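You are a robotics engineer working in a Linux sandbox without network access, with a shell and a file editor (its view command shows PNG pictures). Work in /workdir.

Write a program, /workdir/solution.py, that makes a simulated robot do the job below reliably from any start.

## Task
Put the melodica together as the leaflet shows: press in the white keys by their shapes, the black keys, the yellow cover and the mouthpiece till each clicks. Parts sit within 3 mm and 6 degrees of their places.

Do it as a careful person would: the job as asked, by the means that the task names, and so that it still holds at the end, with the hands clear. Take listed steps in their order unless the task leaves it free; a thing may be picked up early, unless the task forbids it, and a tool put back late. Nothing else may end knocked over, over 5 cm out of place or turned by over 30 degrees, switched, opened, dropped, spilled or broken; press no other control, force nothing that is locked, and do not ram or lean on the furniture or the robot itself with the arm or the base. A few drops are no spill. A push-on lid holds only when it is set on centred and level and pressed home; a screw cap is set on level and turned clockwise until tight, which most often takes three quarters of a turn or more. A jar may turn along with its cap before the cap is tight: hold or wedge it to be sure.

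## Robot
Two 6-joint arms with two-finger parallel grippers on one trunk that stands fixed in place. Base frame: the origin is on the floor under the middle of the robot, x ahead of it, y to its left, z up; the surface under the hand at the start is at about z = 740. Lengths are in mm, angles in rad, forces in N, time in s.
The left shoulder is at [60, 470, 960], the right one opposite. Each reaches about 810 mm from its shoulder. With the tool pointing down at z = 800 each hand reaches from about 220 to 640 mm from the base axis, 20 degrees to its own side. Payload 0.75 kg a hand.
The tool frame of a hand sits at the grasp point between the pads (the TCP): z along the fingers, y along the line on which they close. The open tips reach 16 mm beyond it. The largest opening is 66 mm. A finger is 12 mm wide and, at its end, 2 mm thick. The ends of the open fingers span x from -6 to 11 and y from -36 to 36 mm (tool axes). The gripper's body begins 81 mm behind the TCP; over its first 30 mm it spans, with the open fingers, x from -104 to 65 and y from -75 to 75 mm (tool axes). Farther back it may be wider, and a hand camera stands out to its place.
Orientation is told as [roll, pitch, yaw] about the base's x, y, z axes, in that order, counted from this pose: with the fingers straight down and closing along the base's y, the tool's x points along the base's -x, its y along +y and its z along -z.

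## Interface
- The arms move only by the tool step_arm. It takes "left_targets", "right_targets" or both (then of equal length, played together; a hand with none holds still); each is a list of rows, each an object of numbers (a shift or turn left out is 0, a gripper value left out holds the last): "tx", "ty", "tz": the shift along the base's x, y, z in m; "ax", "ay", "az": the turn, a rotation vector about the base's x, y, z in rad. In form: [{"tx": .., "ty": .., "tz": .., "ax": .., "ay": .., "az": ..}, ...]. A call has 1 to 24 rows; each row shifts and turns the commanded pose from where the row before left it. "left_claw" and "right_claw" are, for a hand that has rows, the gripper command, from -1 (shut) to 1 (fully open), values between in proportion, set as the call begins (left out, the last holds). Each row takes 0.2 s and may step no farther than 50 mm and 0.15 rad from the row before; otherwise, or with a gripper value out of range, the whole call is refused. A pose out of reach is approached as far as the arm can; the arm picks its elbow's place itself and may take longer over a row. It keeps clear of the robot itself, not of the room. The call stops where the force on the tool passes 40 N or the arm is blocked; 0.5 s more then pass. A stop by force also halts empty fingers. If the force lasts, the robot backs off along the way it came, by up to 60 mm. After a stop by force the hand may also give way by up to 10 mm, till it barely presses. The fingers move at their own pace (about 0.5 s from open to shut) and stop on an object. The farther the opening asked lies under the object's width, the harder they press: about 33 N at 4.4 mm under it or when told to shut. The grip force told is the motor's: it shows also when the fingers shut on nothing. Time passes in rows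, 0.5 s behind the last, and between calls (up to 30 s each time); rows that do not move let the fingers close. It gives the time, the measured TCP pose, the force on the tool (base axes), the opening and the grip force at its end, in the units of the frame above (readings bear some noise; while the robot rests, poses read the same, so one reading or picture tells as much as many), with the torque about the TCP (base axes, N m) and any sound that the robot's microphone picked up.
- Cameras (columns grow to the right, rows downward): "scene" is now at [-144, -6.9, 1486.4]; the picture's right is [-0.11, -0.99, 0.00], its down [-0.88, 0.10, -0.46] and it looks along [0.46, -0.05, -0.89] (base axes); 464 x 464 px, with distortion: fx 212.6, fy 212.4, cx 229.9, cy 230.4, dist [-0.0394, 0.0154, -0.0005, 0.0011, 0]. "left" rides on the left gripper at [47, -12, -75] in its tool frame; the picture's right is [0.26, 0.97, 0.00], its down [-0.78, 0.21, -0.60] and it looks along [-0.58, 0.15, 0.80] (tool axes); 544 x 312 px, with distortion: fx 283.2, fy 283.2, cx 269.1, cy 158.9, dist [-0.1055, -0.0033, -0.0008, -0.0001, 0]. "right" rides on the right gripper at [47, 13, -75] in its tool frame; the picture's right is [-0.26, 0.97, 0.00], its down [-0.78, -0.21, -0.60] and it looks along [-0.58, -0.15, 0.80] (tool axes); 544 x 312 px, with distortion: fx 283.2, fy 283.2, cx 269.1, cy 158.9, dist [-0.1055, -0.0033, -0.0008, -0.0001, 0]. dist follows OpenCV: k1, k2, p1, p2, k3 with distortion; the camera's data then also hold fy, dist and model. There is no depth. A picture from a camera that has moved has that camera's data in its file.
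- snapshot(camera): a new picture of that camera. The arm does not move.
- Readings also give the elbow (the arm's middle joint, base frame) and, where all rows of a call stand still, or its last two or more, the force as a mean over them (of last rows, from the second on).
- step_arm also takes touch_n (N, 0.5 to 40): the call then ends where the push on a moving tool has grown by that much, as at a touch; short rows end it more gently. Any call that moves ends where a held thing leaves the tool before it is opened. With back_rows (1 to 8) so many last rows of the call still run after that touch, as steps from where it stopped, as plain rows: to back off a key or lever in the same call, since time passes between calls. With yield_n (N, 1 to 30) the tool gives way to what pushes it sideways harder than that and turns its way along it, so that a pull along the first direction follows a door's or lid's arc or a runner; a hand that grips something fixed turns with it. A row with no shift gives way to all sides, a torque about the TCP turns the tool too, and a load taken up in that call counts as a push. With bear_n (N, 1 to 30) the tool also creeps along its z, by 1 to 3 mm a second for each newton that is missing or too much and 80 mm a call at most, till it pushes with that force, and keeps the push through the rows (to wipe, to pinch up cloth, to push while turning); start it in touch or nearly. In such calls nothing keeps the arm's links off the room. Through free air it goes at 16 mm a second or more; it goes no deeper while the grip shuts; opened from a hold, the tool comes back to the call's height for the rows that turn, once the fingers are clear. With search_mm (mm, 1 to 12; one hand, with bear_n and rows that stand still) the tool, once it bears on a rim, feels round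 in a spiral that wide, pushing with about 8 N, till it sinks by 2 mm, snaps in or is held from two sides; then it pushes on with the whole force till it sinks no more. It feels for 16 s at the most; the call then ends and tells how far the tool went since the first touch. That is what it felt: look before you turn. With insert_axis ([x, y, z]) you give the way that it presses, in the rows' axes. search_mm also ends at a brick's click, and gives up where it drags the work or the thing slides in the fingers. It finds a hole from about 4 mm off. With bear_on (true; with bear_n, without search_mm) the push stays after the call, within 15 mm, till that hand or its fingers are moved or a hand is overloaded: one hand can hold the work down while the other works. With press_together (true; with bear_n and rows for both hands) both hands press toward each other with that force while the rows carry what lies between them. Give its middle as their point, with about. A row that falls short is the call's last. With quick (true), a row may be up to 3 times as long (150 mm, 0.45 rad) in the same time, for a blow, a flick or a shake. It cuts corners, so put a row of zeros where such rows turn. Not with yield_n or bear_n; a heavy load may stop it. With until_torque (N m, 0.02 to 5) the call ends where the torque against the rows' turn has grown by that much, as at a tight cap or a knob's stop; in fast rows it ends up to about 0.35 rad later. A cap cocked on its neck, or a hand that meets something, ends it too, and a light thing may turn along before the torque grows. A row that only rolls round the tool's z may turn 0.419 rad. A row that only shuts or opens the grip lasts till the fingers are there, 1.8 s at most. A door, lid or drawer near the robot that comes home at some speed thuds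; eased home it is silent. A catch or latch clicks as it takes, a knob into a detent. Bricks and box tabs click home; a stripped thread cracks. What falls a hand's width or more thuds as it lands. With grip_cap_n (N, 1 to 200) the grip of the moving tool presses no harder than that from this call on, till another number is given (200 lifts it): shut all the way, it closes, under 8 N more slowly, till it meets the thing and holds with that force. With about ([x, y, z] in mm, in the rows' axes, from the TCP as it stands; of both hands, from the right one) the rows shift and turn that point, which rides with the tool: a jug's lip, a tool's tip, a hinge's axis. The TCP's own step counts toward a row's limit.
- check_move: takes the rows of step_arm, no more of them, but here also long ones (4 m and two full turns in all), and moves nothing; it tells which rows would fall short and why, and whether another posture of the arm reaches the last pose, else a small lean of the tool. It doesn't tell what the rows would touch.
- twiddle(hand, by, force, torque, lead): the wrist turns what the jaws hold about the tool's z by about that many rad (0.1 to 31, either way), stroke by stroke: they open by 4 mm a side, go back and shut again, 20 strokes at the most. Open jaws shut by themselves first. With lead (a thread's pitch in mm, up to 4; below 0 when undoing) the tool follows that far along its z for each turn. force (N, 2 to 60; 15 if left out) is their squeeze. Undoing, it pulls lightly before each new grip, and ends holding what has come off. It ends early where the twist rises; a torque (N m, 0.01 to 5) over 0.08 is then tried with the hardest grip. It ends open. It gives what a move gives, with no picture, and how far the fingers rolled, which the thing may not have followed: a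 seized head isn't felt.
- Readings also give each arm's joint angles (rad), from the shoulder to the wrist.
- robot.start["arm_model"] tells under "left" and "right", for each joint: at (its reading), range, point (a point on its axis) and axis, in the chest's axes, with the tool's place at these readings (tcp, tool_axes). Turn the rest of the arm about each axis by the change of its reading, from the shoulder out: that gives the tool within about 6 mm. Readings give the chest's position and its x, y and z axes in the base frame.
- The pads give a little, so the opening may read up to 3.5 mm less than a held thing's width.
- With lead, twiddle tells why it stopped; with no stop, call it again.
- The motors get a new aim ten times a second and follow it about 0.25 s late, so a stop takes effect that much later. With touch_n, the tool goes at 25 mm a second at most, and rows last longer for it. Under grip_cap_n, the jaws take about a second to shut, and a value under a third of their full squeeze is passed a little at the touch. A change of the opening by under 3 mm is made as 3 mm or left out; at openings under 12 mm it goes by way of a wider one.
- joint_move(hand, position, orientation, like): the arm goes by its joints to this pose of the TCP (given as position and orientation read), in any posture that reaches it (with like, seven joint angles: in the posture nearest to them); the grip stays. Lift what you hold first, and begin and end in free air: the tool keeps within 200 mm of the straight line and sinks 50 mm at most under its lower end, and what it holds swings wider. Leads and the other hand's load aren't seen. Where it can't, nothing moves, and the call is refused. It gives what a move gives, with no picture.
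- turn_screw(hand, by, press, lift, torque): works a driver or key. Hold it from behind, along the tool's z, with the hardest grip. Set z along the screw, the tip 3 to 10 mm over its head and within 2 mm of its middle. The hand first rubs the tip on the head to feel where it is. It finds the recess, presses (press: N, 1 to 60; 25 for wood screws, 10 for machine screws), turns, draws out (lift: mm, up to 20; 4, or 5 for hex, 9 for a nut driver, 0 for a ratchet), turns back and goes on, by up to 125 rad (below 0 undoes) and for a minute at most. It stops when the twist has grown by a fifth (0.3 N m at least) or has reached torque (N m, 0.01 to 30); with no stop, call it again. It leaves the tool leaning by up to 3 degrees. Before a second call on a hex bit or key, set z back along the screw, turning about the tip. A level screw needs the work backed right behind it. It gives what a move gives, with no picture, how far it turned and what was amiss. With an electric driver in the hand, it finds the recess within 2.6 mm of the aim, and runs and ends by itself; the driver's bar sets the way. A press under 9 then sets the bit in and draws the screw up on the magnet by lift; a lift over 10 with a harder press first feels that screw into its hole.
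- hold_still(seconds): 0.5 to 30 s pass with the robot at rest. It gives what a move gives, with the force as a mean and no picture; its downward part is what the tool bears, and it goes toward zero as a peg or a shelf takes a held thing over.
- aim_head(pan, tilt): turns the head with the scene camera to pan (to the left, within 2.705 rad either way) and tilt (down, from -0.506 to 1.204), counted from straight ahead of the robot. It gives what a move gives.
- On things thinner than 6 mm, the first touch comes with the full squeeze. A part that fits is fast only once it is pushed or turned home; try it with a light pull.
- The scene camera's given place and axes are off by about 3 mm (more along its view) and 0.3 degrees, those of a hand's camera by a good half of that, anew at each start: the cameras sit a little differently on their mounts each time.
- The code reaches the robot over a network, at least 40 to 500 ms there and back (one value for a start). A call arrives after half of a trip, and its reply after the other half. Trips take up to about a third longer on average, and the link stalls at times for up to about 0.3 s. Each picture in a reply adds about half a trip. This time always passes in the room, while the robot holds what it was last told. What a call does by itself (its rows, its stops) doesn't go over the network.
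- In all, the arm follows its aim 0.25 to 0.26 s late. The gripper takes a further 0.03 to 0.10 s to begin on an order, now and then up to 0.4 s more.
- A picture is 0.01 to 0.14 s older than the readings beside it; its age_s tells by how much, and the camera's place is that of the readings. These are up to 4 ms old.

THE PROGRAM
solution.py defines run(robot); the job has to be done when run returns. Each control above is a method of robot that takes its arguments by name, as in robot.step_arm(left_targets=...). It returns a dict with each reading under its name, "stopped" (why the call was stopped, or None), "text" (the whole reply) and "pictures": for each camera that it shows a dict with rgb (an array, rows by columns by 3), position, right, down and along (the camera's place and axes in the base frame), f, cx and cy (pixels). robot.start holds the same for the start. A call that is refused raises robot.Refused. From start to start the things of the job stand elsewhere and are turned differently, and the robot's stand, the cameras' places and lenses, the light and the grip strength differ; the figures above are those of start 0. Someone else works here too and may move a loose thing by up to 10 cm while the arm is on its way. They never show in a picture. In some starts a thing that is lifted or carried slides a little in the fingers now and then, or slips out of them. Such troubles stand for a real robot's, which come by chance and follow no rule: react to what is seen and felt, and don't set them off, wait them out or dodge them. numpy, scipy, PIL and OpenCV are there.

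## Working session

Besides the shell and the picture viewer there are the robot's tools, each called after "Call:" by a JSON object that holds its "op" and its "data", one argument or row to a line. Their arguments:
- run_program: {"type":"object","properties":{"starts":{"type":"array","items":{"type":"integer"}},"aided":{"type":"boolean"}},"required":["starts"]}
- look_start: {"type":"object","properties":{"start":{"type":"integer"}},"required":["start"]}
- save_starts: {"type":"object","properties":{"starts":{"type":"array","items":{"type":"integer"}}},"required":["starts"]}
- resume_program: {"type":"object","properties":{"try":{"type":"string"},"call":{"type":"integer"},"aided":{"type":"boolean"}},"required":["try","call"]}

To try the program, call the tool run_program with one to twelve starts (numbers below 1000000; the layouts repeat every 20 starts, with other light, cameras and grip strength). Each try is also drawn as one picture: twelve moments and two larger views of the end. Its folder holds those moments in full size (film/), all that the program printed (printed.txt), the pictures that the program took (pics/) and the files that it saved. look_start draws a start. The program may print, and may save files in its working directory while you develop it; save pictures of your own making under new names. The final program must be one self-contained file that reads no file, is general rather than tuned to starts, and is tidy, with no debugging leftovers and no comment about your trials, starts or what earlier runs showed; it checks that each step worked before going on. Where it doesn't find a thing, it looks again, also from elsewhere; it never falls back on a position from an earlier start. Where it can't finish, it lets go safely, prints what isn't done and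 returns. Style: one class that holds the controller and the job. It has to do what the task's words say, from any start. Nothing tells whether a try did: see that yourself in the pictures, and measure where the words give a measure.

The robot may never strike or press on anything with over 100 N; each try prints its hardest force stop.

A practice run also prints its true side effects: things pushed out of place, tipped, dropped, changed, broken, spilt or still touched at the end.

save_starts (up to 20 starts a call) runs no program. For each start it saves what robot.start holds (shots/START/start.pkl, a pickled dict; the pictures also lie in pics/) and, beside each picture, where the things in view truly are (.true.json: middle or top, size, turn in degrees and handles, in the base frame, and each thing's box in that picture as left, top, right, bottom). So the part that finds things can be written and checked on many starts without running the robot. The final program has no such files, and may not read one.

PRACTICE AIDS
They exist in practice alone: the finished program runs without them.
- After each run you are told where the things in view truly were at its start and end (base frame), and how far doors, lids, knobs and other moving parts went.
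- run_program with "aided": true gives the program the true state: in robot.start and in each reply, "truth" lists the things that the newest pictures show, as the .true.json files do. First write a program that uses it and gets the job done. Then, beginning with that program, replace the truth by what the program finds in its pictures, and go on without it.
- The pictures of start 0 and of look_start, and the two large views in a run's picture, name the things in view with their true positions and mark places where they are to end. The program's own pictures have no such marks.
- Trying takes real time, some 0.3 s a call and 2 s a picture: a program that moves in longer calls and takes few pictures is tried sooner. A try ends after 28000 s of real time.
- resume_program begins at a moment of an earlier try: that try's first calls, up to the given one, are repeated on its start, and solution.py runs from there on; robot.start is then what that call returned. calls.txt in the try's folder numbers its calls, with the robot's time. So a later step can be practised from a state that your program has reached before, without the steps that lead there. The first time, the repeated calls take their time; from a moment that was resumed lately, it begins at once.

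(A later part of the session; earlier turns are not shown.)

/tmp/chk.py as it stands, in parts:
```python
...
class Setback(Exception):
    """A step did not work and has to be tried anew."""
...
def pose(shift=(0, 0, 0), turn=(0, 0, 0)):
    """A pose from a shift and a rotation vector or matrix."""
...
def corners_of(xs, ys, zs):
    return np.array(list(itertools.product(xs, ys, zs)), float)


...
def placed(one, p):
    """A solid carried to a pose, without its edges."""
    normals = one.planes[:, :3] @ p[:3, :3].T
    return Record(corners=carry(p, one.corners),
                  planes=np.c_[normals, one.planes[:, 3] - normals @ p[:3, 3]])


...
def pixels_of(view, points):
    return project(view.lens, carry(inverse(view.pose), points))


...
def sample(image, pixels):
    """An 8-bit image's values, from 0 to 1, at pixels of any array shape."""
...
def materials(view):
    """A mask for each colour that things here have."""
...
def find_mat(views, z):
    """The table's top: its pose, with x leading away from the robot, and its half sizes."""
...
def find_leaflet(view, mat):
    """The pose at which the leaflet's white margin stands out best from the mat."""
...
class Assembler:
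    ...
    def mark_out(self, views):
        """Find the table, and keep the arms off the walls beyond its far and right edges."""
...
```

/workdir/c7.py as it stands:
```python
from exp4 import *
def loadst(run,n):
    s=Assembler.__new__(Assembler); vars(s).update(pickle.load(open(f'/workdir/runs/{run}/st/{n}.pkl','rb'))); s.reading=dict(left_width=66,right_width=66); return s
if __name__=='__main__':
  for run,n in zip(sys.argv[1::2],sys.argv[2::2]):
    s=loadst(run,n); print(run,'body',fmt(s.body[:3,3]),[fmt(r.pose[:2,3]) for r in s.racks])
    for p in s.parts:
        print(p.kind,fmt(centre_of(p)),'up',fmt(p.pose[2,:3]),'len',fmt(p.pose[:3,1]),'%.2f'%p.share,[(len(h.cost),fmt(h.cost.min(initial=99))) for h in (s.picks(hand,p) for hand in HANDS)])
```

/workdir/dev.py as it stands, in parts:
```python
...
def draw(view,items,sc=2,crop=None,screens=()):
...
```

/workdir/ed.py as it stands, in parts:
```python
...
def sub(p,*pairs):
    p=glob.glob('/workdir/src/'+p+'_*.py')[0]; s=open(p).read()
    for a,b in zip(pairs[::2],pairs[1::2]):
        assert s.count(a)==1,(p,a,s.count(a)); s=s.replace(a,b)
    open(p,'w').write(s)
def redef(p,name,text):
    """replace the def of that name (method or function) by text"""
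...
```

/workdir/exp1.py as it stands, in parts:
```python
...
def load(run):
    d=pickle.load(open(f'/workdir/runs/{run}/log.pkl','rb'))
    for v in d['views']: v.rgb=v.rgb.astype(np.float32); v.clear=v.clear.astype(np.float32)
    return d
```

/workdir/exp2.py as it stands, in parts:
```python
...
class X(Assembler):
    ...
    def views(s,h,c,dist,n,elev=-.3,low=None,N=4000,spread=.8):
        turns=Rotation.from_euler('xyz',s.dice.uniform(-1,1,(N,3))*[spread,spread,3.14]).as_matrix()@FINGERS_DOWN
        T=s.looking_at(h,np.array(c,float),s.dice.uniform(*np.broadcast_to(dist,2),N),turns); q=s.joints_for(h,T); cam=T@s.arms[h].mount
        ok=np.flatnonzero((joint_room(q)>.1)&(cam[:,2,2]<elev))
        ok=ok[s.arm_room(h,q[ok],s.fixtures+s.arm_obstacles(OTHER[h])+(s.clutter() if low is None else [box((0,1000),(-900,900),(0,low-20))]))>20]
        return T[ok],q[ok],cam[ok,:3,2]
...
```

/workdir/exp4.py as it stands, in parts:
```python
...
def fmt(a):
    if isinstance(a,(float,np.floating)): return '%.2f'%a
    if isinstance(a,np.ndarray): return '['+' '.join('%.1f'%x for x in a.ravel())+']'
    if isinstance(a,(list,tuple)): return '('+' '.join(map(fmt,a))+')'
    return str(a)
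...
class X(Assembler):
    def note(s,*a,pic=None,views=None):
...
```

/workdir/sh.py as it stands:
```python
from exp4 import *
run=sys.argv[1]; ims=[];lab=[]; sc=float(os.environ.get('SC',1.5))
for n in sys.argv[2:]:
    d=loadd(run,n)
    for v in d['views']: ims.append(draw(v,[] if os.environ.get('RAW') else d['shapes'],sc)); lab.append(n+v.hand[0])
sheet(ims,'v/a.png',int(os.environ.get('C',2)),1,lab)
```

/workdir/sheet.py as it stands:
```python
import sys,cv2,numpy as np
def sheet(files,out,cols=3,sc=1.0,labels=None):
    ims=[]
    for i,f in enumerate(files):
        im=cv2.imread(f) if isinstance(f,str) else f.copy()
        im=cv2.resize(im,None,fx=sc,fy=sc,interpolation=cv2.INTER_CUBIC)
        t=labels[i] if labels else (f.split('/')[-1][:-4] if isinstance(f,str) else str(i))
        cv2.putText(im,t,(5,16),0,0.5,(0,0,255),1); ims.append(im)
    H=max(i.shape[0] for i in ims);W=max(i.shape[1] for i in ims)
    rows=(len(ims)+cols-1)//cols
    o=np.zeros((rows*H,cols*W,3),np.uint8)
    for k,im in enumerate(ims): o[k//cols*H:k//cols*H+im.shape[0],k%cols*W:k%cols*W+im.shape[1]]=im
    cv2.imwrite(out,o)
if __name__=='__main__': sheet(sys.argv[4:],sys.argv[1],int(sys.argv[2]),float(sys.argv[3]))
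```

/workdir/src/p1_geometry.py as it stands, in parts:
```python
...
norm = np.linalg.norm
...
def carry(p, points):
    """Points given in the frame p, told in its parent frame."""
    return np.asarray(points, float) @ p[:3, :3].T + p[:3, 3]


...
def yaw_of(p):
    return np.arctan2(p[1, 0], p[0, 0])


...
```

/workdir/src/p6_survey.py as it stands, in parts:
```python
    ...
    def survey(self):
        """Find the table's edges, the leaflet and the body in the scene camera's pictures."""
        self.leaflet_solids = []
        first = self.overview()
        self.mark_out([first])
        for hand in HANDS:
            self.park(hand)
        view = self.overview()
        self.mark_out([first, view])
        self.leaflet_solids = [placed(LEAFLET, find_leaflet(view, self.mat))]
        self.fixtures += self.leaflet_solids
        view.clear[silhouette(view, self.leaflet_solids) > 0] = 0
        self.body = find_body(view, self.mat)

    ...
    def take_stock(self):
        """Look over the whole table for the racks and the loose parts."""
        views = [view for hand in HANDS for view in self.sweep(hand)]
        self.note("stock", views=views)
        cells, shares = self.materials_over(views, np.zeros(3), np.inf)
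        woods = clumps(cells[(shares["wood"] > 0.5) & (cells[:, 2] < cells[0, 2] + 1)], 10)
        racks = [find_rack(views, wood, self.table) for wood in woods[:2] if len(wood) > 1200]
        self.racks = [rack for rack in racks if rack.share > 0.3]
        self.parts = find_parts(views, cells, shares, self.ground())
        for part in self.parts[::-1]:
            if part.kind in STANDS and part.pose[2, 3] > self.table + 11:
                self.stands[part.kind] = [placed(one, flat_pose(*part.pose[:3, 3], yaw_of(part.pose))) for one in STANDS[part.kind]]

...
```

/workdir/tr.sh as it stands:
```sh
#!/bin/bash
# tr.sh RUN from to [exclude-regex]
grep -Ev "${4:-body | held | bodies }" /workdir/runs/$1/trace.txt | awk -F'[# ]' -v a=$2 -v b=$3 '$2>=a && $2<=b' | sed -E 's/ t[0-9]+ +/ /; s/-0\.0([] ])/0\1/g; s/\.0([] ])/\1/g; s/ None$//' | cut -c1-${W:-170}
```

```bash
cd /workdir && cat > z2.py <<'E'
from exp4 import *
run,scan=sys.argv[1:3]; P=np.array(list(map(float,sys.argv[3:6])))
d=pickle.load(open(f'runs/{run}/{scan}.pkl','rb'))
V=[]
for v in d['views']:
    px=pixels_of(v,P[None])[0]
    if 20<px[0]<524 and 10<px[1]<300 and sample(v.clear,px[None])[0]: V.append((norm(v.pose[:3,3]-P),v,px))
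V.sort(key=lambda a:a[0]); print(len(d['views']),[(int(a),fmt(v.pose[:3,3])) for a,v,_ in V])
ims=[]
for _,v,px in V[:int(os.environ.get('N',4))]:
    im=draw(v,[],1); cv2.circle(im,tuple(map(int,px)),3,(0,0,255),1); ims.append(im)
sheet(ims,'v/a.png',2,1,['']*len(ims))
E
python z2.py 035_start45 scan 243 -312 750; cat src/p4_finding.py
```

```text
30 [(215, '[302.9 -292.3 956.3]'), (355, '[349.4 -123.7 1031.9]'), (366, '[413.4 -127.2 1016.2]')]


# ---------------------------------------------------------------- finding things

TABLE_DEPTH = 660.0
MAT_COLOUR = np.array([102.0, 123.0, 101.0])


def tints(rgb):
    """How green and how warm each colour is, whatever its brightness."""
    red, green, blue = np.moveaxis(np.log(rgb + np.float32(5)), -1, 0)
    return 2 * green - red - blue, red - blue


def balance(images):
    """The gains that give the green mat its usual colour in a camera's pictures."""
    rgb = np.vstack([image[::3, ::3].reshape(-1, 3) for image in images])
    green, warm = tints(rgb)
    mat = rgb[(green > 0.28) & (np.abs(warm) < 0.4) & (rgb[:, 1] > 50)]
    return MAT_COLOUR / np.median(mat, 0) if len(mat) > 100 else np.ones(3)


def materials(view):
    """A mask for each colour that things here have."""
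    green, warm = tints(cv2.GaussianBlur(view.rgb, (0, 0), 0.6))
    value = view.rgb.max(2)
    masks = dict(mat=(green > 0.2) & (np.abs(warm) < 0.33) & (value > 35),
                 teal=(warm < -0.45) & (value > 40),
                 yellow=(warm > 0.6) & (green > 0.52) & (value > 60),
                 wood=(warm > 0.33) & (green < 0.45) & (value > 35),
                 pale=(green < 0.2) & (np.abs(warm) < 0.3) & (value > 72),
                 dark=(green < 0.22) & (np.abs(warm) < 0.36) & (value <= 72))
    return {name: mask * view.clear for name, mask in masks.items()}


def patches(mask):
    """The pixels of each connected patch of a mask, the largest patch first."""
    _, labels, stats, _ = cv2.connectedComponentsWithStats(mask.astype(np.uint8))
    return [np.argwhere(labels == i + 1)[:, ::-1] for i in np.argsort(-stats[1:, 4]) if stats[i + 1, 4] >= 30]


def rectangle(points, z):
    """Pose, with x along the longer side, and half sizes of the smallest rectangle round points."""
    middle, size, angle = cv2.minAreaRect(points[:, :2].astype(np.float32))
    return flat_pose(*middle, z, (angle + 90 * (size[0] < size[1])) * DEG), np.sort(size)[::-1] / 2


def flat_poses(xs, ys, z, yaws):
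    """All the upright poses on a grid."""
    grid = np.array(list(itertools.product(xs, ys, [z], yaws)))
    poses = np.tile(np.eye(4), (len(grid), 1, 1))
    poses[:, :3, :3], poses[:, :3, 3] = rotations(2, grid[:, 3]), grid[:, :3]
    return poses


def spread_out(poses, points):
    """The same points carried to each of the poses."""
    return np.einsum("nij,kj->nki", poses[:, :3, :3], np.asarray(points, float)) + poses[:, None, :3, 3]


def find_mat(views, z):
    """The table's top: its pose, with x leading away from the robot, and its half sizes."""
    pieces = [on_level(view, pixels, z) for view in views
              for pixels in patches(cv2.morphologyEx(materials(view)["mat"], cv2.MORPH_OPEN, disc(2)))]
    pieces = [points for points in pieces if norm(points.mean(0) - pieces[0].mean(0)) < 800]
    if not pieces:
        return None
    p, half = rectangle(np.vstack(pieces), z)
    unseen = max(TABLE_DEPTH / 2 - half[1], 0)
    return Record(pose=flat_pose(*p[:3, 3], yaw_of(p) % np.pi - np.pi / 2) @ pose((-unseen, 0, 0)),
                  half=half[::-1] + (unseen, 0))


def find_body(view, mat):
    """Where the body stands, but for which way round."""
    teal = materials(view)["teal"] * silhouette(view, [box(*np.outer(mat.half, (-1, 1)), (0, BODY_Z))], mat.pose)
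    pieces, z = patches(cv2.morphologyEx(teal, cv2.MORPH_CLOSE, disc(1))), mat.pose[2, 3]
    outlines = [rectangle(on_level(view, np.vstack(pieces[:last + 1]), z + BODY_Z / 2), z) for last in range(len(pieces))]
    outlines = [(norm(half - (140, 75)), p) for p, half in outlines if 120 < half[0] < 170 and 45 < half[1] < 110]
    if not outlines:
        raise Setback("the body was not found")
    return min(outlines, key=lambda outline: outline[0])[1]


def find_leaflet(view, mat):
    """The pose at which the leaflet's white margin stands out best from the mat."""
    masks = materials(view)

    def rim(inset):
        sides = [(0, side * (211 - inset), z) for side in (1, -1) for z in range(10, 150, 10)]
        return carry(LEAFLET_LEAN, sides + [(0, y, inset) for y in range(-200, 201, 10)])

    best = mat.pose
    for span, turn in ((260, 0.3), (24, 0.06)):
        steps = np.linspace(-span, span, 33 if span > 50 else 13)
        poses = best @ flat_poses(steps, steps, 0, np.linspace(-turn, turn, 9))
        inner, outer = (pixels_of(view, spread_out(poses, rim(inset))) for inset in (7, -9))
        merit = (sample(masks["pale"], inner) * (0.2 + sample(masks["mat"], outer))).sum(1)
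        best = poses[merit.argmax()]
    return best


def table_materials(view, top, screens):
    """A view's materials, with a mask of where it shows the table's top."""
    return materials(view) | {"shown": view.clear * silhouette(view, top) * (1 - grown(silhouette(view, screens), 3))}


def foreign_materials(view, count, body):
    """A view's materials but for those of the body and the parts in it; pale on pale shows by its edges alone."""
    masks, own = materials(view), np.zeros_like(view.clear)
    for kind, name in (("black", "dark"), ("cover", "yellow")):
        solids = [placed(one, seat) for other, seat in JOB[:count] if other == kind for one in SHAPES[kind].solids]
        own |= grown(silhouette(view, solids, body), 2)
        masks[name] = cv2.morphologyEx(masks[name] * (1 - own), cv2.MORPH_OPEN, disc(2))
    own[tuple(np.round(visible_edges(view, assembled(count), body).pixels[:, ::-1]).astype(int).T)] = 1
    edges = cv2.Canny(cv2.GaussianBlur(view.rgb, (0, 0), 0.8), 30, 55) * (1 - grown(own | (view.clear == 0), 3))
    between = cv2.morphologyEx(grown(edges * masks["pale"] > 0, 2), cv2.MORPH_CLOSE, disc(11))
    masks["pale"] *= between | (1 - grown(silhouette(view, assembled(count).solids, body), 2))
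    return masks | {"shown": view.clear}


def occupancy(views, points, masks_of, screens=()):
    """For each material, the share of the views of each point that show it there."""
    counts = collections.defaultdict(lambda: np.zeros(len(points), np.float32))
    for view in views:
        near = np.flatnonzero(((points - view.pose[:3, 3]) ** 2).sum(1) < 430 ** 2)
        pixels, masks = pixels_of(view, points[near]), masks_of(view)
        shown = (sample(masks["shown"], pixels) > 0.99) & ~hidden(points[near], view.pose[:3, 3], screens)
        for name, mask in masks.items():
            counts[name][near[shown]] += sample(mask, pixels[shown])
    return {name: counts[name] / np.maximum(counts["shown"], 1) for name in ("yellow", "dark", "pale", "wood")}


def clumps(points, gap):
    """The groups into which gaps of this size divide the points, the largest first."""
    if not len(points):
        return []
    tree = cKDTree(points)
    _, labels = connected_components(tree.sparse_distance_matrix(tree, gap, output_type="coo_matrix"), directed=False)
    return [points[labels == label] for label in np.argsort(-np.bincount(labels))]


def best_views(views, points, count):
    """The views that show most of the points from near by, and from different sides."""
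    rays = np.array([view.pose[:3, 3] for view in views]) - points.mean(0)
    merit = np.array([sample(view.clear, pixels_of(view, points)).mean() for view in views]) ** 2 \
        / np.maximum(norm(rays, axis=1), 200) * (norm(rays, axis=1) < 460)
    chosen = []
    while len(chosen) < count and merit.max() > 0:
        chosen.append(merit.argmax())
        merit *= np.minimum(norm(unit(rays) - unit(rays[chosen[-1]]), axis=1) / 0.7, 1)
    return [views[i] for i in chosen]


def find_rack(views, wood, z):
    """The rack that explains a clump of wood-coloured points best."""
    tree, middle = cKDTree(wood[:, :2]), rectangle(wood, z)[0]
    steps = np.linspace(-24, 24, 7)
    views, best = best_views(views, wood[::20], 5), None
    for shape, turn in itertools.product((WHITE_RACK, BLACK_RACK), (0, np.pi / 2)):
        length, width, _ = shape.corners.max(0) - 3
        poses = middle @ flat_poses(steps, steps, 0, turn + np.linspace(-0.24, 0.24, 7))
        inner = spread_out(poses, corners_of(np.linspace(-length, length, 12), np.linspace(-width, width, 12), [0]))
        start = poses[np.minimum(tree.query(inner[..., :2])[0], 8).sum(1).argmin()]
        fit = fit_edges(views, shape, start, stiffness((10, 10, 0.5), (0.2, 0.2, 5)), (12, 8, 5, 3, 2))
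        if best is None or fit.share > best.share:
            best = Record(shape=shape, pose=fit.pose, share=fit.share)
    return best


def main_bar(points, length, width):
    """Which of the points make up the fullest straight bar, and its pose with y along it."""
    centres = points[::len(points) // 80 + 1]
    offsets = (points - centres[:, None])[None] @ rotations(2, np.arange(24) * np.pi / 24)[:, None]
    within = (np.abs(offsets[..., 0]) < length / 2 + 2) & (np.abs(offsets[..., 1]) < width)
    fullness = (within * (1 - (offsets[..., 1] / width) ** 2) ** 4).sum(-1)
    within = within[np.unravel_index(fullness.argmax(), fullness.shape)]
    mean = points[within].mean(0)
    along = np.linalg.svd((points[within] - mean) * [1, 1, 0.7], full_matrices=False)[2][0]
    across = unit(np.cross(along, UP) + 1e-9)
    ends = np.percentile((points[within] - mean) @ along, (1, 99))
    return within, pose(mean + along * ends.mean(), np.c_[across, along, np.cross(across, along)]), np.ptp(ends)


def ways_to_lie(kind, bar, rolls):
    """Poses of a part that lies along a bar, either way round and rolled by so many degrees."""
    lengthwise = pose(turn=np.pi / 2 * UP * (1 - LENGTHWISE[kind])) @ pose(-CENTRES[kind])
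    return [bar @ pose(turn=turn * UP) @ pose(turn=(0, roll * DEG, 0)) @ lengthwise
            for turn in (0, np.pi)[:1 if kind == "cover" else 2] for roll in rolls if not roll or kind != "mouthpiece"]


def best_fit(views, guesses, solids):
    """Which of the guesses, each a kind and a pose, the views bear out best when it is refined."""
    fits = [Record(kind=kind, pose=p, failures=0) for kind, p in guesses]
    for reaches, count, keep in (((9, 5), 3, 6), ((6, 3), 5, 3), ((3, 2, 2), 5, 1)):
        for fit in fits:
            shape = SHAPES[fit.kind]
            corners = carry(fit.pose, shape.corners)
            screens = [one for one in solids[1:] if count > 3 and outside(one, corners).min() < 25]
            prior = stiffness(6, (8, 1, 8) if fit.kind == "cover" else 12)
            vars(fit).update(vars(fit_edges(views[:count], shape, fit.pose, prior, reaches, screens)))
            sunk = -min(outside(one, carry(fit.pose, shape.points)).min() for one in solids[:1] + screens)
            odds = fit.share + 0.015 * fit.pose[2, 2] - 0.025 * np.clip(sunk - 1.5, 0, 8)
            fit.merit = (odds - 0.3) * fit.count / (fit.count + 100)
        fits = sorted(fits, key=lambda fit: -fit.merit)[:keep]
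    return fits[0]


def cover_on_stand(views, bar, table):
    """The cover as it lies level on its stand along a bar, which is the likeliest way for it to lie."""
    start = flat_pose(*bar[:2, 3], table + STAND_HEIGHT, yaw_of(bar) + np.pi / 2)
    fit = max((fit_edges(views, SHAPES["cover"], p, stiffness((6, 6, 0.1), (0.1, 0.05, 8)), (9, 6, 3, 2, 2))
               for p in start @ flat_poses((-14, 0, 14), (-4, 4), 0, [0])), key=lambda fit: fit.share)
    return Record(**vars(fit), kind="cover", failures=0, merit=(fit.share - 0.1) * fit.count / (fit.count + 100))


def part_along(views, kinds, bar, solids):
    """The part of one of these kinds that lies along a bar, the usual ways to lie being tried first."""
    fits = [cover_on_stand(views, bar, solids[0].corners[:, 2].max() + 1)] if kinds == ["cover"] else []
    usual, odd = ((0, 90, 270), (45, 135, 180, 225, 315)) if kinds == ["black"] else ((0, 180), (35, 90, 270, 325))
    for rolls, slides in ((usual, [0]), (odd, [0]), (usual, (-14, 14))):
        fits.append(best_fit(views, [(kind, p) for kind in kinds for slide in slides
                                     for p in ways_to_lie(kind, bar @ pose((0, slide, 0)), rolls)], solids))
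        if fits[-1].share > 0.82:
            break
    return max(fits, key=lambda fit: fit.merit)


def find_parts(views, cells, shares, solids, sought=SHAPES, least=0.72):
    """The loose parts among the cells. The first of the solids is the table, the others lie on it."""
    parts = []
    for material, kinds, length, width in (("yellow", ["cover"], 268, 22), ("dark", ["black"], 66, 14),
                                           ("pale", [*TAIL, "mouthpiece"], 112, 14)):
        kinds = [kind for kind in kinds if kind in sought]
        for points in clumps(cells[shares[material] > least], 7)[:24 * bool(kinds)]:
            for _ in range(5):
                if len(points) < 24:
                    break
                within, bar, extent = main_bar(points, length, width)
                near = best_views(views, points[within], 5)
                if extent < length / 3 or not near:
                    break
                part = part_along(near, kinds, bar, solids)
                if part.share > 0.55 and part.count > 50:
                    parts.append(part)
                    outline = carry(part.pose, SHAPES[part.kind].points)
                    own = cKDTree(outline * [1, 1, 0.4]).query(points * [1, 1, 0.4])[0] < 0.8 * width
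                    within = own if own[within].mean() > 0.5 else own | within
                points = points[~within]
    distinct = []
    for part in sorted(parts, key=lambda part: -part.merit):
        if not any(overlap(part, other) for other in distinct):
            distinct.append(part)
    return distinct


def solids_of(part):
    return [placed(one, part.pose) for one in SHAPES[part.kind].solids]


def centre_of(part):
    return carry(part.pose, CENTRES[part.kind])


def overlap(part, other):
    """Whether two parts take up much the same room."""
    points = carry(part.pose, SHAPES[part.kind].points)
    return np.mean(np.min([outside(one, points) for one in solids_of(other)], 0) < 2.5) > 0.35
```

View /workdir/v/a.png

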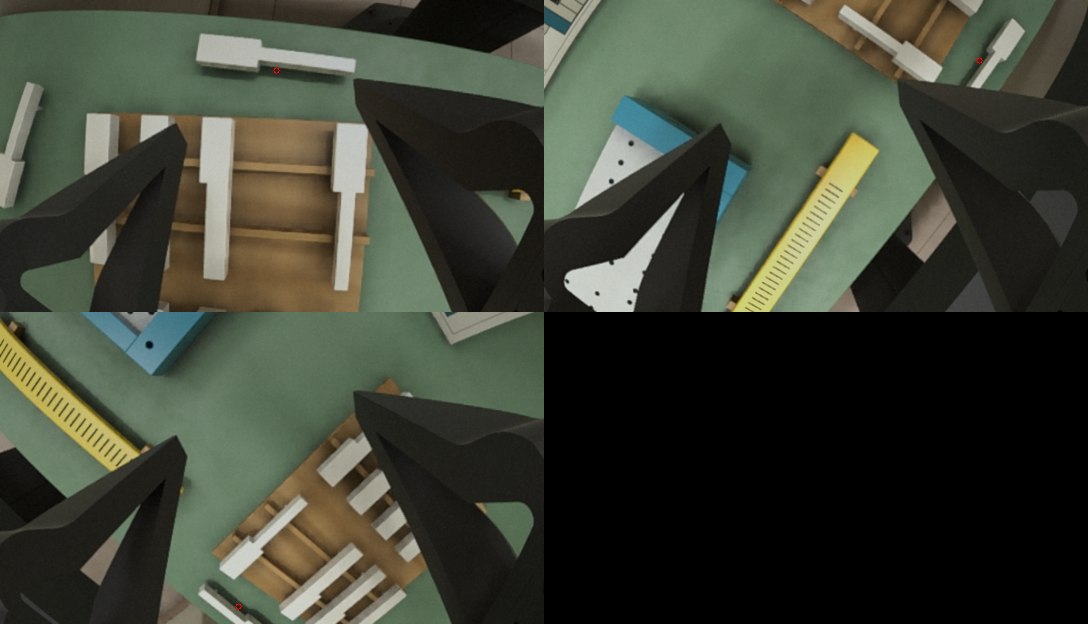

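```bash
cd /workdir && cat > m1.py <<'E'
from exp4 import *
def mosaic(d,step=4):
    st=d['state']; xs=np.arange(950,100,-step); ys=np.arange(800,-800,-step)
    P=np.array([(x,y,st['table']) for x in xs for y in ys],np.float32); acc=np.zeros((len(P),3)); w=np.zeros(len(P)); m=np.zeros(len(P))
    for v in d['views']:
        px=pixels_of(v,P); c=sample(v.clear,px)*(norm(P-v.pose[:3,3],axis=1)<600)
        i=np.flatnonzero(c>.99); q=np.round(px[i]).astype(int); acc[i]+=v.rgb[q[:,1].clip(0,311),q[:,0].clip(0,543)]; w[i]+=1; m[i]+=sample(materials(v)['mat'],px[i])
    im=(acc/np.maximum(w,1)[:,None]).reshape(len(xs),len(ys),3).astype(np.uint8)[:,:,::-1].copy()
    def rect(mat,col):
        C=carry(mat.pose,np.array([(1,1,0),(1,-1,0),(-1,-1,0),(-1,1,0)])*np.r_[mat.half,0])
        cv2.polylines(im,[np.c_[(800-C[:,1])/step,(950-C[:,0])/step].round().astype(np.int32)],True,col,1)
    rect(st['mat'],(0,0,255))
    return im,rect
if __name__=='__main__':
    ims=[]
    for r in sys.argv[1:]:
        d=pickle.load(open(f'runs/{r}/scan.pkl','rb')); m=d['state']['mat']; print(r,fmt(m.pose[:2,3]),'%.1f'%(yaw_of(m.pose)*57.3),fmt(m.half)); ims.append(mosaic(d)[0])
    sheet(ims,'v/a.png',3,1,sys.argv[1:])
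E
python m1.py 035_start45 035_start46 035_start49 035_start50 035_start64 035_start76 032_start56 032_start59 032_start44; grep -n "def sample" -A14 src/p3_vision.py; grep -n "def on_level" -A8 src/p3_vision.py;  grep -n "^def " src/p3_vision.py src/p1_geometry.py | cut -d: -f3 | tr '\n' ' '
```

```text
035_start45 [556.2 -23.7] 0.2 [330.0 605.6]
035_start46 [550.4 -53.1] 0.1 [330.0 602.3]
035_start49 [553.6 -15.1] -0.0 [330.0 600.5]
035_start50 [550.0 -16.0] -0.0 [330.0 597.7]
035_start64 [494.3 -66.0] 0.0 [330.0 598.8]
035_start76 [584.8 -67.8] 0.2 [350.4 604.3]
032_start56 [576.6 -68.9] -0.2 [341.9 600.2]
032_start59 [528.3 -14.2] 0.1 [330.0 600.1]
032_start44 [497.2 -69.0] 0.0 [330.0 598.2]
46:def sample(image, pixels):
47-    """An 8-bit image's values, from 0 to 1, at pixels of any array shape."""
48-    flat = np.asarray(pixels, np.float32).reshape(-1, 2)
49-    count = len(flat)
50-    grid = np.vstack([flat, np.zeros((256 - count % 256, 2), np.float32)]).reshape(-1, 256, 2)
51-    values = cv2.remap(image, grid, None, cv2.INTER_LINEAR) / np.float32(255)
52-    return values.reshape((-1,) + image.shape[2:])[:count].reshape(pixels.shape[:-1] + image.shape[2:])
53-
54-
55-def view_of(picture, gain, lens, p, screens):
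56-    """A colour-balanced picture with its camera, and a mask of the pixels that no screen covers."""
57-    view = Record(rgb=np.clip(picture["rgb"] * gain + 0.5, 0, 255).astype(np.uint8), lens=lens, pose=p)
58-    view.clear = np.zeros(view.rgb.shape[:2], np.uint8)
59-    view.clear[2:-2, 2:-2] = 255 - 255 * grown(silhouette(view, screens), 3)[2:-2, 2:-2]
60-    return view
39:def on_level(view, pixels, z):
40-    """Where the rays through pixels meet the level z."""
41-    rays = rays_of(view.lens, pixels) @ view.pose[:3, :3].T
42-    eye = view.pose[:3, 3]
43-    return eye + rays * ((z - eye[2]) / np.minimum(rays[:, 2:], -1e-3))
44-
45-
46-def sample(image, pixels):
47-    """An 8-bit image's values, from 0 to 1, at pixels of any array shape."""
def camera_pose(picture) def lens_of(picture) def project(lens, points) def pixels_of(view, points) def rays_of(lens, pixels) def on_level(view, pixels, z) def sample(image, pixels) def view_of(picture, gain, lens, p, screens) def silhouette(view, solids, p=None) def without(view, solids) def grown(mask, radius) def disc(radius) def pixel_slopes(lens, relative, points) def visible_edges(view, shape, p, screens=()) def edge_offsets(view, edges, reach) def edge_equations(view, shape, p, reach, screens=()) def stiffness(shift, turn) def seen_from(information, frame) def fit_edges(views, shape, start, prior, reaches=(8, 5, 3, 2, 2), screens=(), mean=None) def end_evidence(views, kind, p, screens) def fit_part(views, kind, expected, prior, screens=(), other_starts=()) def dark_spots(view) def fit_points(lens, relative, points, pixels) def match_holes(view, spots, body, slack) def pose(shift=(0, 0, 0), turn=(0, 0, 0)) def inverse(p) def twist(p) def untwist(six) def carry(p, points) def shifted(p, shift) def flat_pose(x, y, z, yaw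) def yaw_of(p) def blend(a, b, share) def apart(a, b) def unit(v) def rotations(axis, angles) def leaning(heading, lean, spin) def far_apart(points, count) def tool_pose(position, orientation=(0, 0, 0)) def forward(hand, q) def backward(hand, tool) def joint_room(q) def weight_torque(q) def solid(points) def corners_of(xs, ys, zs) def box(xs, ys, zs) def ring(centre, axis, radius, count=12) def placed(one, p) def outside(one, points) def skin(solids, step) def room(poses, points, solids, most) def hidden(points, eye, solids, grow=-0.05) def shape_of(solids, step, tone=PLAIN) def joined(members) 
```

View /workdir/v/a.png

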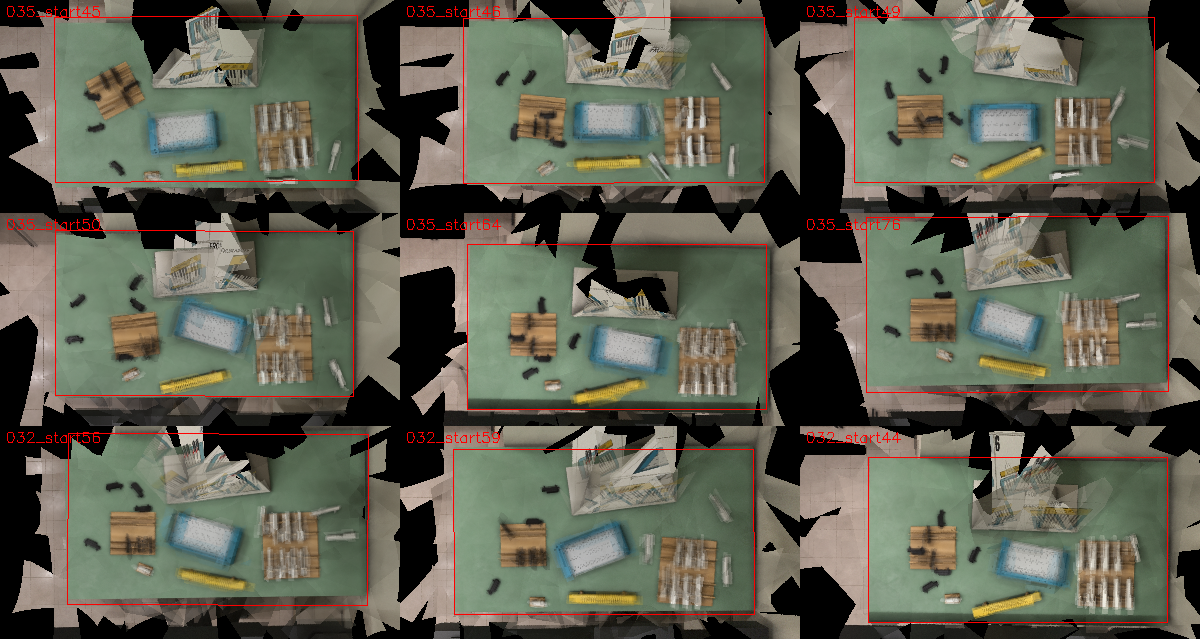

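```bash
cd /workdir && cat > m2.py <<'E'
from exp4 import *
for r in sorted(glob.glob('runs/0[23]*/scan.pkl')):
    d=pickle.load(open(r,'rb')); st=d['state']; mat=st.get('mat')
    if mat is None or not hasattr(mat,'half'): continue
    xs=np.arange(-420,420,2.); ys=np.arange(-560,560,20.)
    P=carry(mat.pose,corners_of(xs,ys,[st['table']-mat.pose[2,3]])).astype(np.float32); w=np.zeros(len(P)); m=np.zeros(len(P))
    for v in d['views']:
        px=pixels_of(v,P); c=sample(v.clear,px)*(norm(P-v.pose[:3,3],axis=1)<500)
        i=np.flatnonzero(c>.99); w[i]+=1; m[i]+=sample(materials(v)['mat'],px[i])
    pr=m.reshape(len(xs),-1).sum(1)/np.maximum(w.reshape(len(xs),-1).sum(1),1)
    g=xs[pr>.25]; print(r[5:-9],'est %.0f..%.0f'%(mat.pose[0,3]-mat.half[0],mat.pose[0,3]+mat.half[0]),'seen %.0f..%.0f'%(mat.pose[0,3]+g.min(),mat.pose[0,3]+g.max()),np.ptp(g))
E
python m2.py
```

```text
020_start10 est 239..828 seen 208..876 668.0
020_start11 est 234..873 seen 203..863 660.0
020_start14 est 236..742 seen 161..819 658.0
020_start15 est 238..814 seen 160..818 658.0
020_start17 est 231..810 seen 163..823 660.0
020_start18 est 232..760 seen 202..864 662.0
020_start2 est 245..780 seen 260..922 662.0
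020_start5 est 236..818 seen 201..861 660.0
020_start6 est 237..869 seen 207..867 660.0
020_start9 est 234..830 seen 212..872 660.0
021_start0 est 210..870 seen 210..868 658.0
021_start4 est 181..841 seen 157..819 662.0
027_start0 est 210..870 seen 210..868 658.0
027_start1 est 212..872 seen 204..868 664.0
027_start3 est 218..878 seen 216..888 672.0
027_start7 est 242..931 seen 257..927 670.0
028_start0 est 210..870 seen 210..868 658.0
028_start11 est 216..876 seen 204..864 660.0
028_start15 est 155..815 seen 161..817 656.0
028_start7 est 243..931 seen 255..925 670.0
030_start12 est 223..883 seen 211..871 660.0
030_start13 est 212..872 seen 214..878 664.0
030_start16 est 238..923 seen 267..933 666.0
030_start8 est 203..863 seen 217..881 664.0
031_start19 est 211..871 seen 213..875 662.0
031_start28 est 206..866 seen 214..874 660.0
031_start32 est 224..884 seen 210..870 660.0
031_start36 est 240..927 seen 265..935 670.0
032_start42 est 238..928 seen 263..923 660.0
032_start44 est 167..827 seen 155..821 666.0
032_start56 est 235..918 seen 263..937 674.0
032_start59 est 198..858 seen 210..870 660.0
035_start45 est 226..886 seen 198..860 662.0
035_start46 est 220..880 seen 208..868 660.0
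035_start49 est 224..884 seen 212..878 666.0
035_start50 est 220..880 seen 212..872 660.0
035_start64 est 164..824 seen 158..820 662.0
035_start76 est 234..935 seen 265..931 666.0
```

```bash
cd /workdir && cat ed.py && cat > e_.py <<'E'
from ed import *
sub('p4','''def find_body(view, mat):''','''def trim_mat(views, mat, z):
    """The table's top with each edge moved to where the green ends in these closer views."""
    steps, edges = np.arange(-60.0, 60, 2), np.zeros((2, 2))
    masks = [materials(view)["mat"] for view in views]
    for axis, (i, side) in itertools.product((0, 1), enumerate((-1, 1))):
        spans = [np.linspace(40 - half, half - 40, 40) for half in mat.half]
        spans[axis] = side * (mat.half[axis] + steps)
        points = carry(mat.pose, corners_of(*spans, [z - mat.pose[2, 3]]))
        votes = sum((sample(mask, pixels_of(view, points)) - 0.3 * sample(view.clear, pixels_of(view, points)))
                    * (norm(points - view.pose[:3, 3], axis=1) < 500) for view, mask in zip(views, masks))
        profile = np.cumsum(votes.reshape(*map(len, spans)).sum(1 - axis))
        edges[axis, i] = side * (mat.half[axis] + steps[profile.argmax()] * (profile.max() > max(profile[-1], 0) + 20))
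    return Record(pose=mat.pose @ pose((*edges.mean(1), z - mat.pose[2, 3])), half=np.ptp(edges, axis=1) / 2)


def find_body(view, mat):''')
sub('p6','''        self.mark_out([first])
''','''        self.mark_out(find_mat([first], self.table))
''','''        self.mark_out([first, view])
        self.leaflet_solids = [placed(LEAFLET, find_leaflet(view, self.mat))]
        self.fixtures += self.leaflet_solids
''','''        mat = find_mat([first, view], self.table)
        self.leaflet_solids = [placed(LEAFLET, find_leaflet(view, mat))]
        self.mark_out(mat)
''','''        self.note("stock", views=views)
''','''        self.note("stock", views=views)
        self.mark_out(trim_mat(views, self.mat, self.table))
''')
redef('p6','mark_out','''    def mark_out(self, mat):
        """Take the table's top as given, and keep the arms off the walls beyond its far and right edges."""
        far, side = mat.half + 10
        self.mat = mat
        self.fixtures = TRUNK + self.leaflet_solids + [placed(box(xs, ys, (0, 1200)), mat.pose) for xs, ys in (
            ((far, far + 500), (-1500, 1500)), ((-1500, far + 500), (-side - 500, -side)))]
''')
sub('p4','''    if not pieces:
        return None
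    p, half''','''    if not pieces:
        raise Setback("the table was not found")
    p, half''')
E
PYTHONPATH=. python e_.py; cat dev.py | head -12; cat > m3.py <<'E'
from exp4 import *
for r in sorted(glob.glob('runs/0[23]*/scan.pkl'))[10:]:
    d=pickle.load(open(r,'rb')); st=d['state']; mat=st.get('mat'); t=time.time()
    m=trim_mat(d['views'],mat,st['table']); print(r[5:-9],fmt(m.pose[:2,3]-mat.pose[:2,3]),fmt(m.half),fmt(m.pose[:2,3]-m.half),'%.1f'%(time.time()-t))
E
python m3.py
```

```text
import glob
def sub(p,*pairs):
    p=glob.glob('/workdir/src/'+p+'_*.py')[0]; s=open(p).read()
    for a,b in zip(pairs[::2],pairs[1::2]):
        assert s.count(a)==1,(p,a,s.count(a)); s=s.replace(a,b)
    open(p,'w').write(s)
def redef(p,name,text):
    """replace the def of that name (method or function) by text"""
    import re
    p=glob.glob('/workdir/src/'+p+'_*.py')[0]; L=open(p).read().split('\n')
    i=[k for k,l in enumerate(L) if re.match(r' {0,4}def %s\('%name,l)]; assert len(i)==1,(name,i); i=i[0]; ind=len(L[i])-len(L[i].lstrip()); j=i+1
    while j<len(L) and (not L[j].strip() or len(L[j])-len(L[j].lstrip())>ind): j+=1
    while not L[j-1].strip(): j-=1
    open(p,'w').write('\n'.join(L[:i]+text.strip('\n').split('\n')+L[j:]))
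import glob,pickle,json,time,sys
import linecache
_src=''.join(open(f).read() for f in sorted(glob.glob('/workdir/src/p*.py'))); linecache.cache['<all>']=(len(_src),None,_src.splitlines(True),'<all>'); exec(compile(_src,'<all>','exec'))
from sheet import sheet
np.set_printoptions(precision=2,suppress=True,linewidth=200)
def mkview(pic,p=None):
    return view_of(pic,balance([pic['rgb']]),lens_of(pic),camera_pose(pic) if p is None else p,[])
def draw(view,items,sc=2,crop=None,screens=()):
    im=cv2.resize(view.rgb[:,:,::-1],None,fx=sc,fy=sc,interpolation=cv2.INTER_CUBIC)
    allp=[]
    for k,(shape,p) in enumerate(items):
        e=visible_edges(view,shape,p,screens); allp.append(e.pixels)
021_start0 [-1.0 -0.0] [329.0 598.1] [210.0 -613.7] 0.2
021_start4 [-23.0 -5.0] [331.0 600.8] [157.5 -675.1] 0.2
027_start0 [-1.0 -2.0] [329.0 598.5] [210.1 -615.7] 0.2
027_start1 [-5.0 -5.0] [331.0 600.3] [206.2 -615.2] 0.2
027_start3 [3.0 -14.0] [333.0 603.0] [218.4 -628.8] 0.2
027_start7 [4.0 -0.0] [334.1 600.9] [256.5 -712.7] 0.2
028_start0 [-1.0 -1.0] [329.0 599.5] [210.1 -615.7] 0.2
028_start11 [-13.0 4.0] [329.0 598.4] [204.0 -717.7] 0.2
028_start15 [4.0 0.0] [328.0 599.7] [160.9 -619.2] 0.2
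028_start7 [4.0 -0.0] [334.3 601.3] [256.7 -712.8] 0.2
030_start12 [-12.0 10.0] [330.0 599.5] [211.0 -667.7] 0.2
030_start13 [4.0 11.0] [332.0 601.3] [213.5 -615.3] 0.2
030_start16 [19.0 10.0] [333.4 600.6] [266.2 -662.8] 0.2
030_start8 [16.0 -6.0] [332.0 603.3] [217.5 -625.3] 0.2
031_start19 [3.0 5.0] [331.0 600.7] [212.6 -614.4] 0.2
031_start28 [9.0 -5.0] [329.0 601.0] [216.3 -622.5] 0.2
031_start32 [-14.0 4.0] [330.0 600.0] [210.1 -666.2] 0.2
031_start36 [17.0 7.0] [334.4 600.0] [265.8 -662.5] 0.2
032_start42 [10.0 7.0] [330.9 600.0] [262.0 -620.6] 0.2
032_start44 [-8.0 -6.0] [332.0 600.2] [157.2 -675.1] 0.2
032_start56 [23.0 5.9] [336.9 602.2] [262.8 -665.2] 0.2
032_start59 [11.0 -1.0] [329.0 601.1] [210.3 -616.2] 0.2
035_start45 [-26.0 2.9] [330.0 598.6] [200.2 -619.4] 0.2
035_start46 [-12.0 -15.0] [330.0 599.3] [208.4 -667.5] 0.2
035_start49 [-8.0 1.0] [332.0 599.5] [213.6 -613.6] 0.2
035_start50 [-7.0 -2.0] [329.0 597.7] [214.0 -615.7] 0.2
035_start64 [-4.0 -9.0] [330.0 601.8] [160.3 -676.8] 0.2
035_start76 [12.0 5.0] [332.4 599.3] [264.4 -662.1] 0.2
```

```bash
cd /workdir && PYTHONPATH=. python -c "
from ed import *
sub('p6','far, side = self.mat.half - 16','far, side = self.mat.half - 8')"; W=250 ./tr.sh 035_start76 774 1140 ' body | held | bodies | off | line | push |CHAIN' | grep -A6 -E "nudge" | grep -v "^--" | grep -Ev "MARK|rack" | head -70; python c7.py 035_start76 997
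```

```text
#774 nudge black left [619.1 229.3 746.4] 2.60 [4.8 -7.1 11] [0 1 0.1] [-0.5 0.1 -0.8] 48.62
#777 take left 0.76 100 25.23 [-0.6 -0.4 0.7 -1.5 -1.9 -0.6]
#780 take left 0.76 202 44.71 [0 -0.7 0.3 -2 -3.2 -0.9]
#784 grip [0.6 0.1 -0.1 0 0.3 -0.2] 50.00 48.62
#803 about [429.5 406.7 754.9] (black [420.8 416.1 744.4] 0.92)
#877 nudge black left [711 344.7 743] 6.13 [3.9 -9.2 17.8] [0 -1 -0.2] [-0.8 -0.1 0.6] 49.96
#880 take left 0.87 95 21.09 [-0.5 1.5 -0.1 0.1 -2.2 -0.4]
#883 take left 0.41 203 22.10 [-0.3 1.5 -0.3 0.5 -2.7 -0.4]
#885 SETBACK the part is not where it was
#897 about [711.5 346.3 754.9] (black [696.1 250.6 743.9] 0.96) (black [765.1 309.2 743.8] 0.95)
#897 nudge black left [696.1 250.6 743.9] 5.02 [3.4 -9.3 13.7] [0 -0.9 -0.4] [-0.8 -0.2 0.6] 52.12
#900 take left 0.91 98 25.59 [-0.8 0.5 0.3 0.2 -0.8 -0.2]
#903 take left 0.89 204 56.62 [-0.5 0.6 -0.3 0.5 -0.9 -0.2]
#906 grip [0.6 0.6 -0.3 0 0.2 -0.1] 53.70 52.12
#923 about [360.8 332.7 754.9] (black [352 338.3 744.7] 0.89) (mouthpiece [379.2 219.7 756.8] 0.88)
#923 PICK black left [352 338.3 744.7] [1 0 0] 14.63 ([-2.5 8.4 10.3] [-1 0 0]) ([0 -15.9 2] [0 0.7 -0.7]) ([0 0.3 13.1] [0 -0.5 -0.9])
#997 nudge black left [765.1 309.2 743.8] 15.68 [1.2 -18.3 -3] [0 -1 0.2] [-0.7 0.2 0.6] 15.13
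#1000 take left 0.97 113 34.38 [0 -0.1 0.2 0 -1.2 -0.1]
#1003 take left 0.95 211 59.05 [0.3 -0.1 -0.4 -0.3 -1.5 -0.1]
#1006 grip [0.9 0.2 -0.6 0.3 0.2 -0.2] 1.00 15.13
#1009 SETBACK the fingers missed the part
#1022 about [765.1 309.2 754.9] (black [770.3 294.9 743.1] 0.95)
#1022 nudge black left [770.3 294.9 743.1] 26.34 [1.7 22.4 -0.7] [-0.1 -0.9 -0.4] [-0.7 -0.2 0.7] 14.72
#1025 take left 0.90 113 28.00 [-0.9 0.3 1.3 -0.5 -1.5 -0.6]
#1028 take left 0.91 202 43.80 [-0.6 0.6 0.4 0.3 -2.2 -0.8]
#1033 grip [-0.5 -0.6 -0.4 -0.1 -0.2 0.3] 5.10 14.72
#1036 SETBACK the fingers missed the part
#1048 about [771.5 295.4 754.9] (black [768.2 304.9 743.5] 0.94)
#1048 nudge black left [768.2 304.9 743.5] 27.50 [1.4 -20.7 -2.3] [-0.1 -1 0.2] [-0.7 0.2 0.6] 15.33
#1051 take left 0.96 113 31.84 [-0.7 0.1 0.5 0.4 -0.3 0.2]
#1054 take left 0.94 206 49.50 [-0.4 0.1 -0.2 0.1 -0.5 0.2]
#1057 grip [-0.7 0 -0.2 0.1 0 -0.2] 5.10 15.33
#1060 SETBACK the fingers missed the part
#1074 about [768.5 304.9 754.9] (black [765.4 298.5 743] 0.95)
#1074 nudge black left [765.4 298.5 743] 33.82 [1.3 23.7 -0.7] [-0.1 -0.9 -0.4] [-0.7 -0.2 0.7] 14.67
#1077 take left 0.91 113 29.70 [-1 0.1 1.8 -1.1 -1.6 -0.5]
#1080 take left 0.88 200 43.24 [-0.8 0.2 1.2 -0.5 -2.2 -0.7]
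#1086 grip [-1.3 -0.8 -0.2 0.3 -0.2 0.3] 5.10 14.67
#1089 SETBACK the fingers missed the part
#1101 about [767 299.2 754.9] (black [762.9 308.4 743.4] 0.96)
#1101 nudge black left [762.9 308.4 743.4] 32.24 [1.5 -20.6 -2.1] [0 -1 0.2] [-0.7 0.2 0.7] 15.36
#1104 take left 0.96 113 32.72 [0 -0.3 0.3 0.2 -1.3 0.1]
#1107 take left 0.96 199 49.95 [0.2 -0.3 -0.4 0 -1.6 0.1]
#1110 grip [0 0.5 -0.7 -0.3 0 -0.1] 1.70 15.36
#1113 SETBACK the fingers missed the part
#1125 about [762.9 308.2 754.9] (black [773.5 300.4 743.1] 0.96)
#1125 nudge black left [773.5 300.4 743.1] 48.68 [0.9 -22.3 -3.1] [0 -1 0.2] [-0.7 0.2 0.7] 14.54
#1128 take left 0.95 113 30.89 [-0.6 0.2 0.7 0.7 -1.3 0.3]
#1131 take left 0.94 197 46.87 [-0.2 -0.1 -0.4 0.2 -1.6 0.3]
#1134 grip [0.3 0 -0.1 0 0.2 -0.1] 5.10 14.54
#1137 SETBACK the fingers missed the part
035_start76 body [487.3 -28.7 739.9] ['[472.9 -360.7]', '[523.5 268.0]']
mouthpiece [379.2 219.7 756.8] up [0.0 0.1 1.0] len [0.9 -0.4 0.1] 0.88 [(384, '0.53'), (0, '99.00')]
black [765.1 309.2 743.8] up [1.0 -0.0 -0.0] len [0.2 -1.0 -0.0] 0.95 [(0, '99.00'), (0, '99.00')]
cover [340.7 -45.8 759.8] up [-0.0 0.0 1.0] len [1.0 -0.2 0.0] 0.72 [(185, '0.86'), (242, '0.74')]
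```

```bash
cd /workdir && grep -n "def leaning" -A10 src/p1_geometry.py; grep -n "def room" -A22 src/p1_geometry.py; grep -n "def shifted" -A8 src/p1_geometry.py; sed -n 1,45p src/p1_geometry.py; grep -n "^[A-Z_, ]* = " src/p1_geometry.py; cat drop.py; SC=1 python sh.py 035_start76 880 883 1003 1028
```

```text
113:def leaning(heading, lean, spin):
114-    """Poses whose z points down but for a lean toward some heading, for arrays of these angles."""
115-    result = np.tile(np.eye(4), (len(heading), 1, 1))
116-    result[:, :3, :3] = rotations(2, heading) @ rotations(0, np.pi - lean) @ rotations(2, spin)
117-    return result
118-
119-
120-def far_apart(points, count):
121-    """Indices of so many points that lie far from each other."""
122-    chosen = [0][:len(points)]
123-    while len(chosen) < min(count, len(points)):
255:def room(poses, points, solids, most):
256-    """For each pose of a set of points, how near they come to the solids, up to most mm."""
257-    poses = np.asarray(poses, np.float32).reshape(-1, 4, 4)
258-    result = np.full(len(poses), float(most))
259-    points = np.c_[points, np.ones(len(points))].astype(np.float32)
260-    for chunk in np.array_split(np.arange(len(poses)), len(poses) * len(points) // 100000 + 1):
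261-        if not len(chunk):
262-            continue
263-        cloud = np.array([(poses[chunk, axis] @ points.T).ravel() for axis in range(3)])
264-        gaps = np.full(cloud.shape[1], most, np.float32)
265-        first, last = cloud.min(1), cloud.max(1)
266-        for one in solids:
267-            low, high = one.corners.min(0) - most, one.corners.max(0) + most
268-            if (low < last).all() and (high > first).all():
269-                near = np.flatnonzero((cloud[2] > float(low[2])) & (cloud[2] < float(high[2])))
270-                for axis in (0, 1):
271-                    near = near[(cloud[axis, near] > low[axis]) & (cloud[axis, near] < high[axis])]
272-                gaps[near] = np.minimum(gaps[near], (one.planes[:, :3] @ cloud[:, near] + one.planes[:, 3:]).max(0))
273-        result[chunk] = gaps.reshape(len(chunk), -1).min(1)
274-    return result
275-
276-
277-def hidden(points, eye, solids, grow=-0.05):
72:def shifted(p, shift):
73-    """The pose moved along its parent's axes."""
74-    result = p.copy()
75-    result[..., :3, 3] += shift
76-    return result
77-
78-
79-def flat_pose(x, y, z, yaw):
80-    return pose((x, y, z), (0, 0, yaw))
"""Assemble the melodica with two arms, guided by model fits in the camera pictures.

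Lengths are in mm and angles in rad; a pose is a 4 x 4 matrix. The body's frame
has x from the mouthpiece end along the keyboard, y toward the back wall and z
up from the table. Each part's frame lies parallel to it once the part is home.
"""
import collections
import contextlib
import functools
import itertools
from types import SimpleNamespace as Record

import cv2
import numpy as np
from scipy.linalg import block_diag
from scipy.sparse.csgraph import connected_components, dijkstra
from scipy.spatial import ConvexHull, cKDTree
from scipy.spatial.transform import Rotation

cv2.setNumThreads(1)
norm = np.linalg.norm
DEG = np.pi / 180
UP = np.array([0.0, 0.0, 1.0])
HANDS = ("left", "right")
OTHER = {"left": "right", "right": "left"}
SIDE = {"left": 1.0, "right": -1.0}


class Setback(Exception):
    """A step did not work and has to be tried anew."""


# ---------------------------------------------------------------- poses

def pose(shift=(0, 0, 0), turn=(0, 0, 0)):
    """A pose from a shift and a rotation vector or matrix."""
    turn = np.asarray(turn, float)
    result = np.eye(4)
    result[:3, :3] = turn if turn.ndim == 2 else cv2.Rodrigues(turn)[0]
    result[:3, 3] = shift
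    return result


def inverse(p):
    result = np.zeros_like(p)
22:DEG = np.pi / 180
23:UP = np.array([0.0, 0.0, 1.0])
24:HANDS = ("left", "right")
25:OTHER = {"left": "right", "right": "left"}
26:SIDE = {"left": 1.0, "right": -1.0}
128:FINGERS_DOWN = np.diag([-1.0, 1.0, -1.0])
138:SHOULDER = {"left": np.array([60.0, 470.0, 960.0]), "right": np.array([60.0, -470.0, 960.0])}
139:UPPER_ARM, ELBOW_SKEW, FOREARM, HAND_LENGTH = 305.85, 0.19595, 300.0, 199.75
140:JOINT_LOW = np.array([-2.0, -1.2, 0.40, -2.9, 0.16, -2.92])
141:JOINT_HIGH = np.array([2.0, 1.19, 2.85, 2.9, 2.12, 2.92])
291:PLAIN, LIGHT, DARK, YELLOW = range(4)
import sys; sys.path.insert(0,'/workdir')
from exp4 import *
class D(X):
    def insert(s,hand,seat):
        k=len(s.seated)
        if k in s.drops:
            s.drops.remove(k); held=s.arms[hand].held; kind=held.kind
            seat=seat@SYMMETRY[kind][s.setting_costs(hand,kind,seat,s.hold_of(hand)).argmin()]
            t=s.above(hand,s.body@seat@inverse(held.pose)); r=s.dice
            t=pose(t[:3,3]+np.r_[r.uniform(-25,25,2),10]+s.body[:3,0]*(90 if kind=='mouthpiece' else 0),rotations(2,r.uniform(-.4,.4))@t[:3,:3])
            s.travel(hand,t); s.note('DROP'); s.arms[hand].held=None; s.grip(hand,50,3); s.arms[hand].held=held; s.grip(hand,0,5)
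        X.insert(s,hand,seat)
def run(robot):
    s=D(Spy(robot)); k=int(os.getcwd().split('start')[1]); s.drops=list(range(k%3,19,3))
    t=s.persist(4,s.calibrate) or s.persist(3,s.take_stock)
    if t: print(t); return
    s.go_on(tries=7)
```

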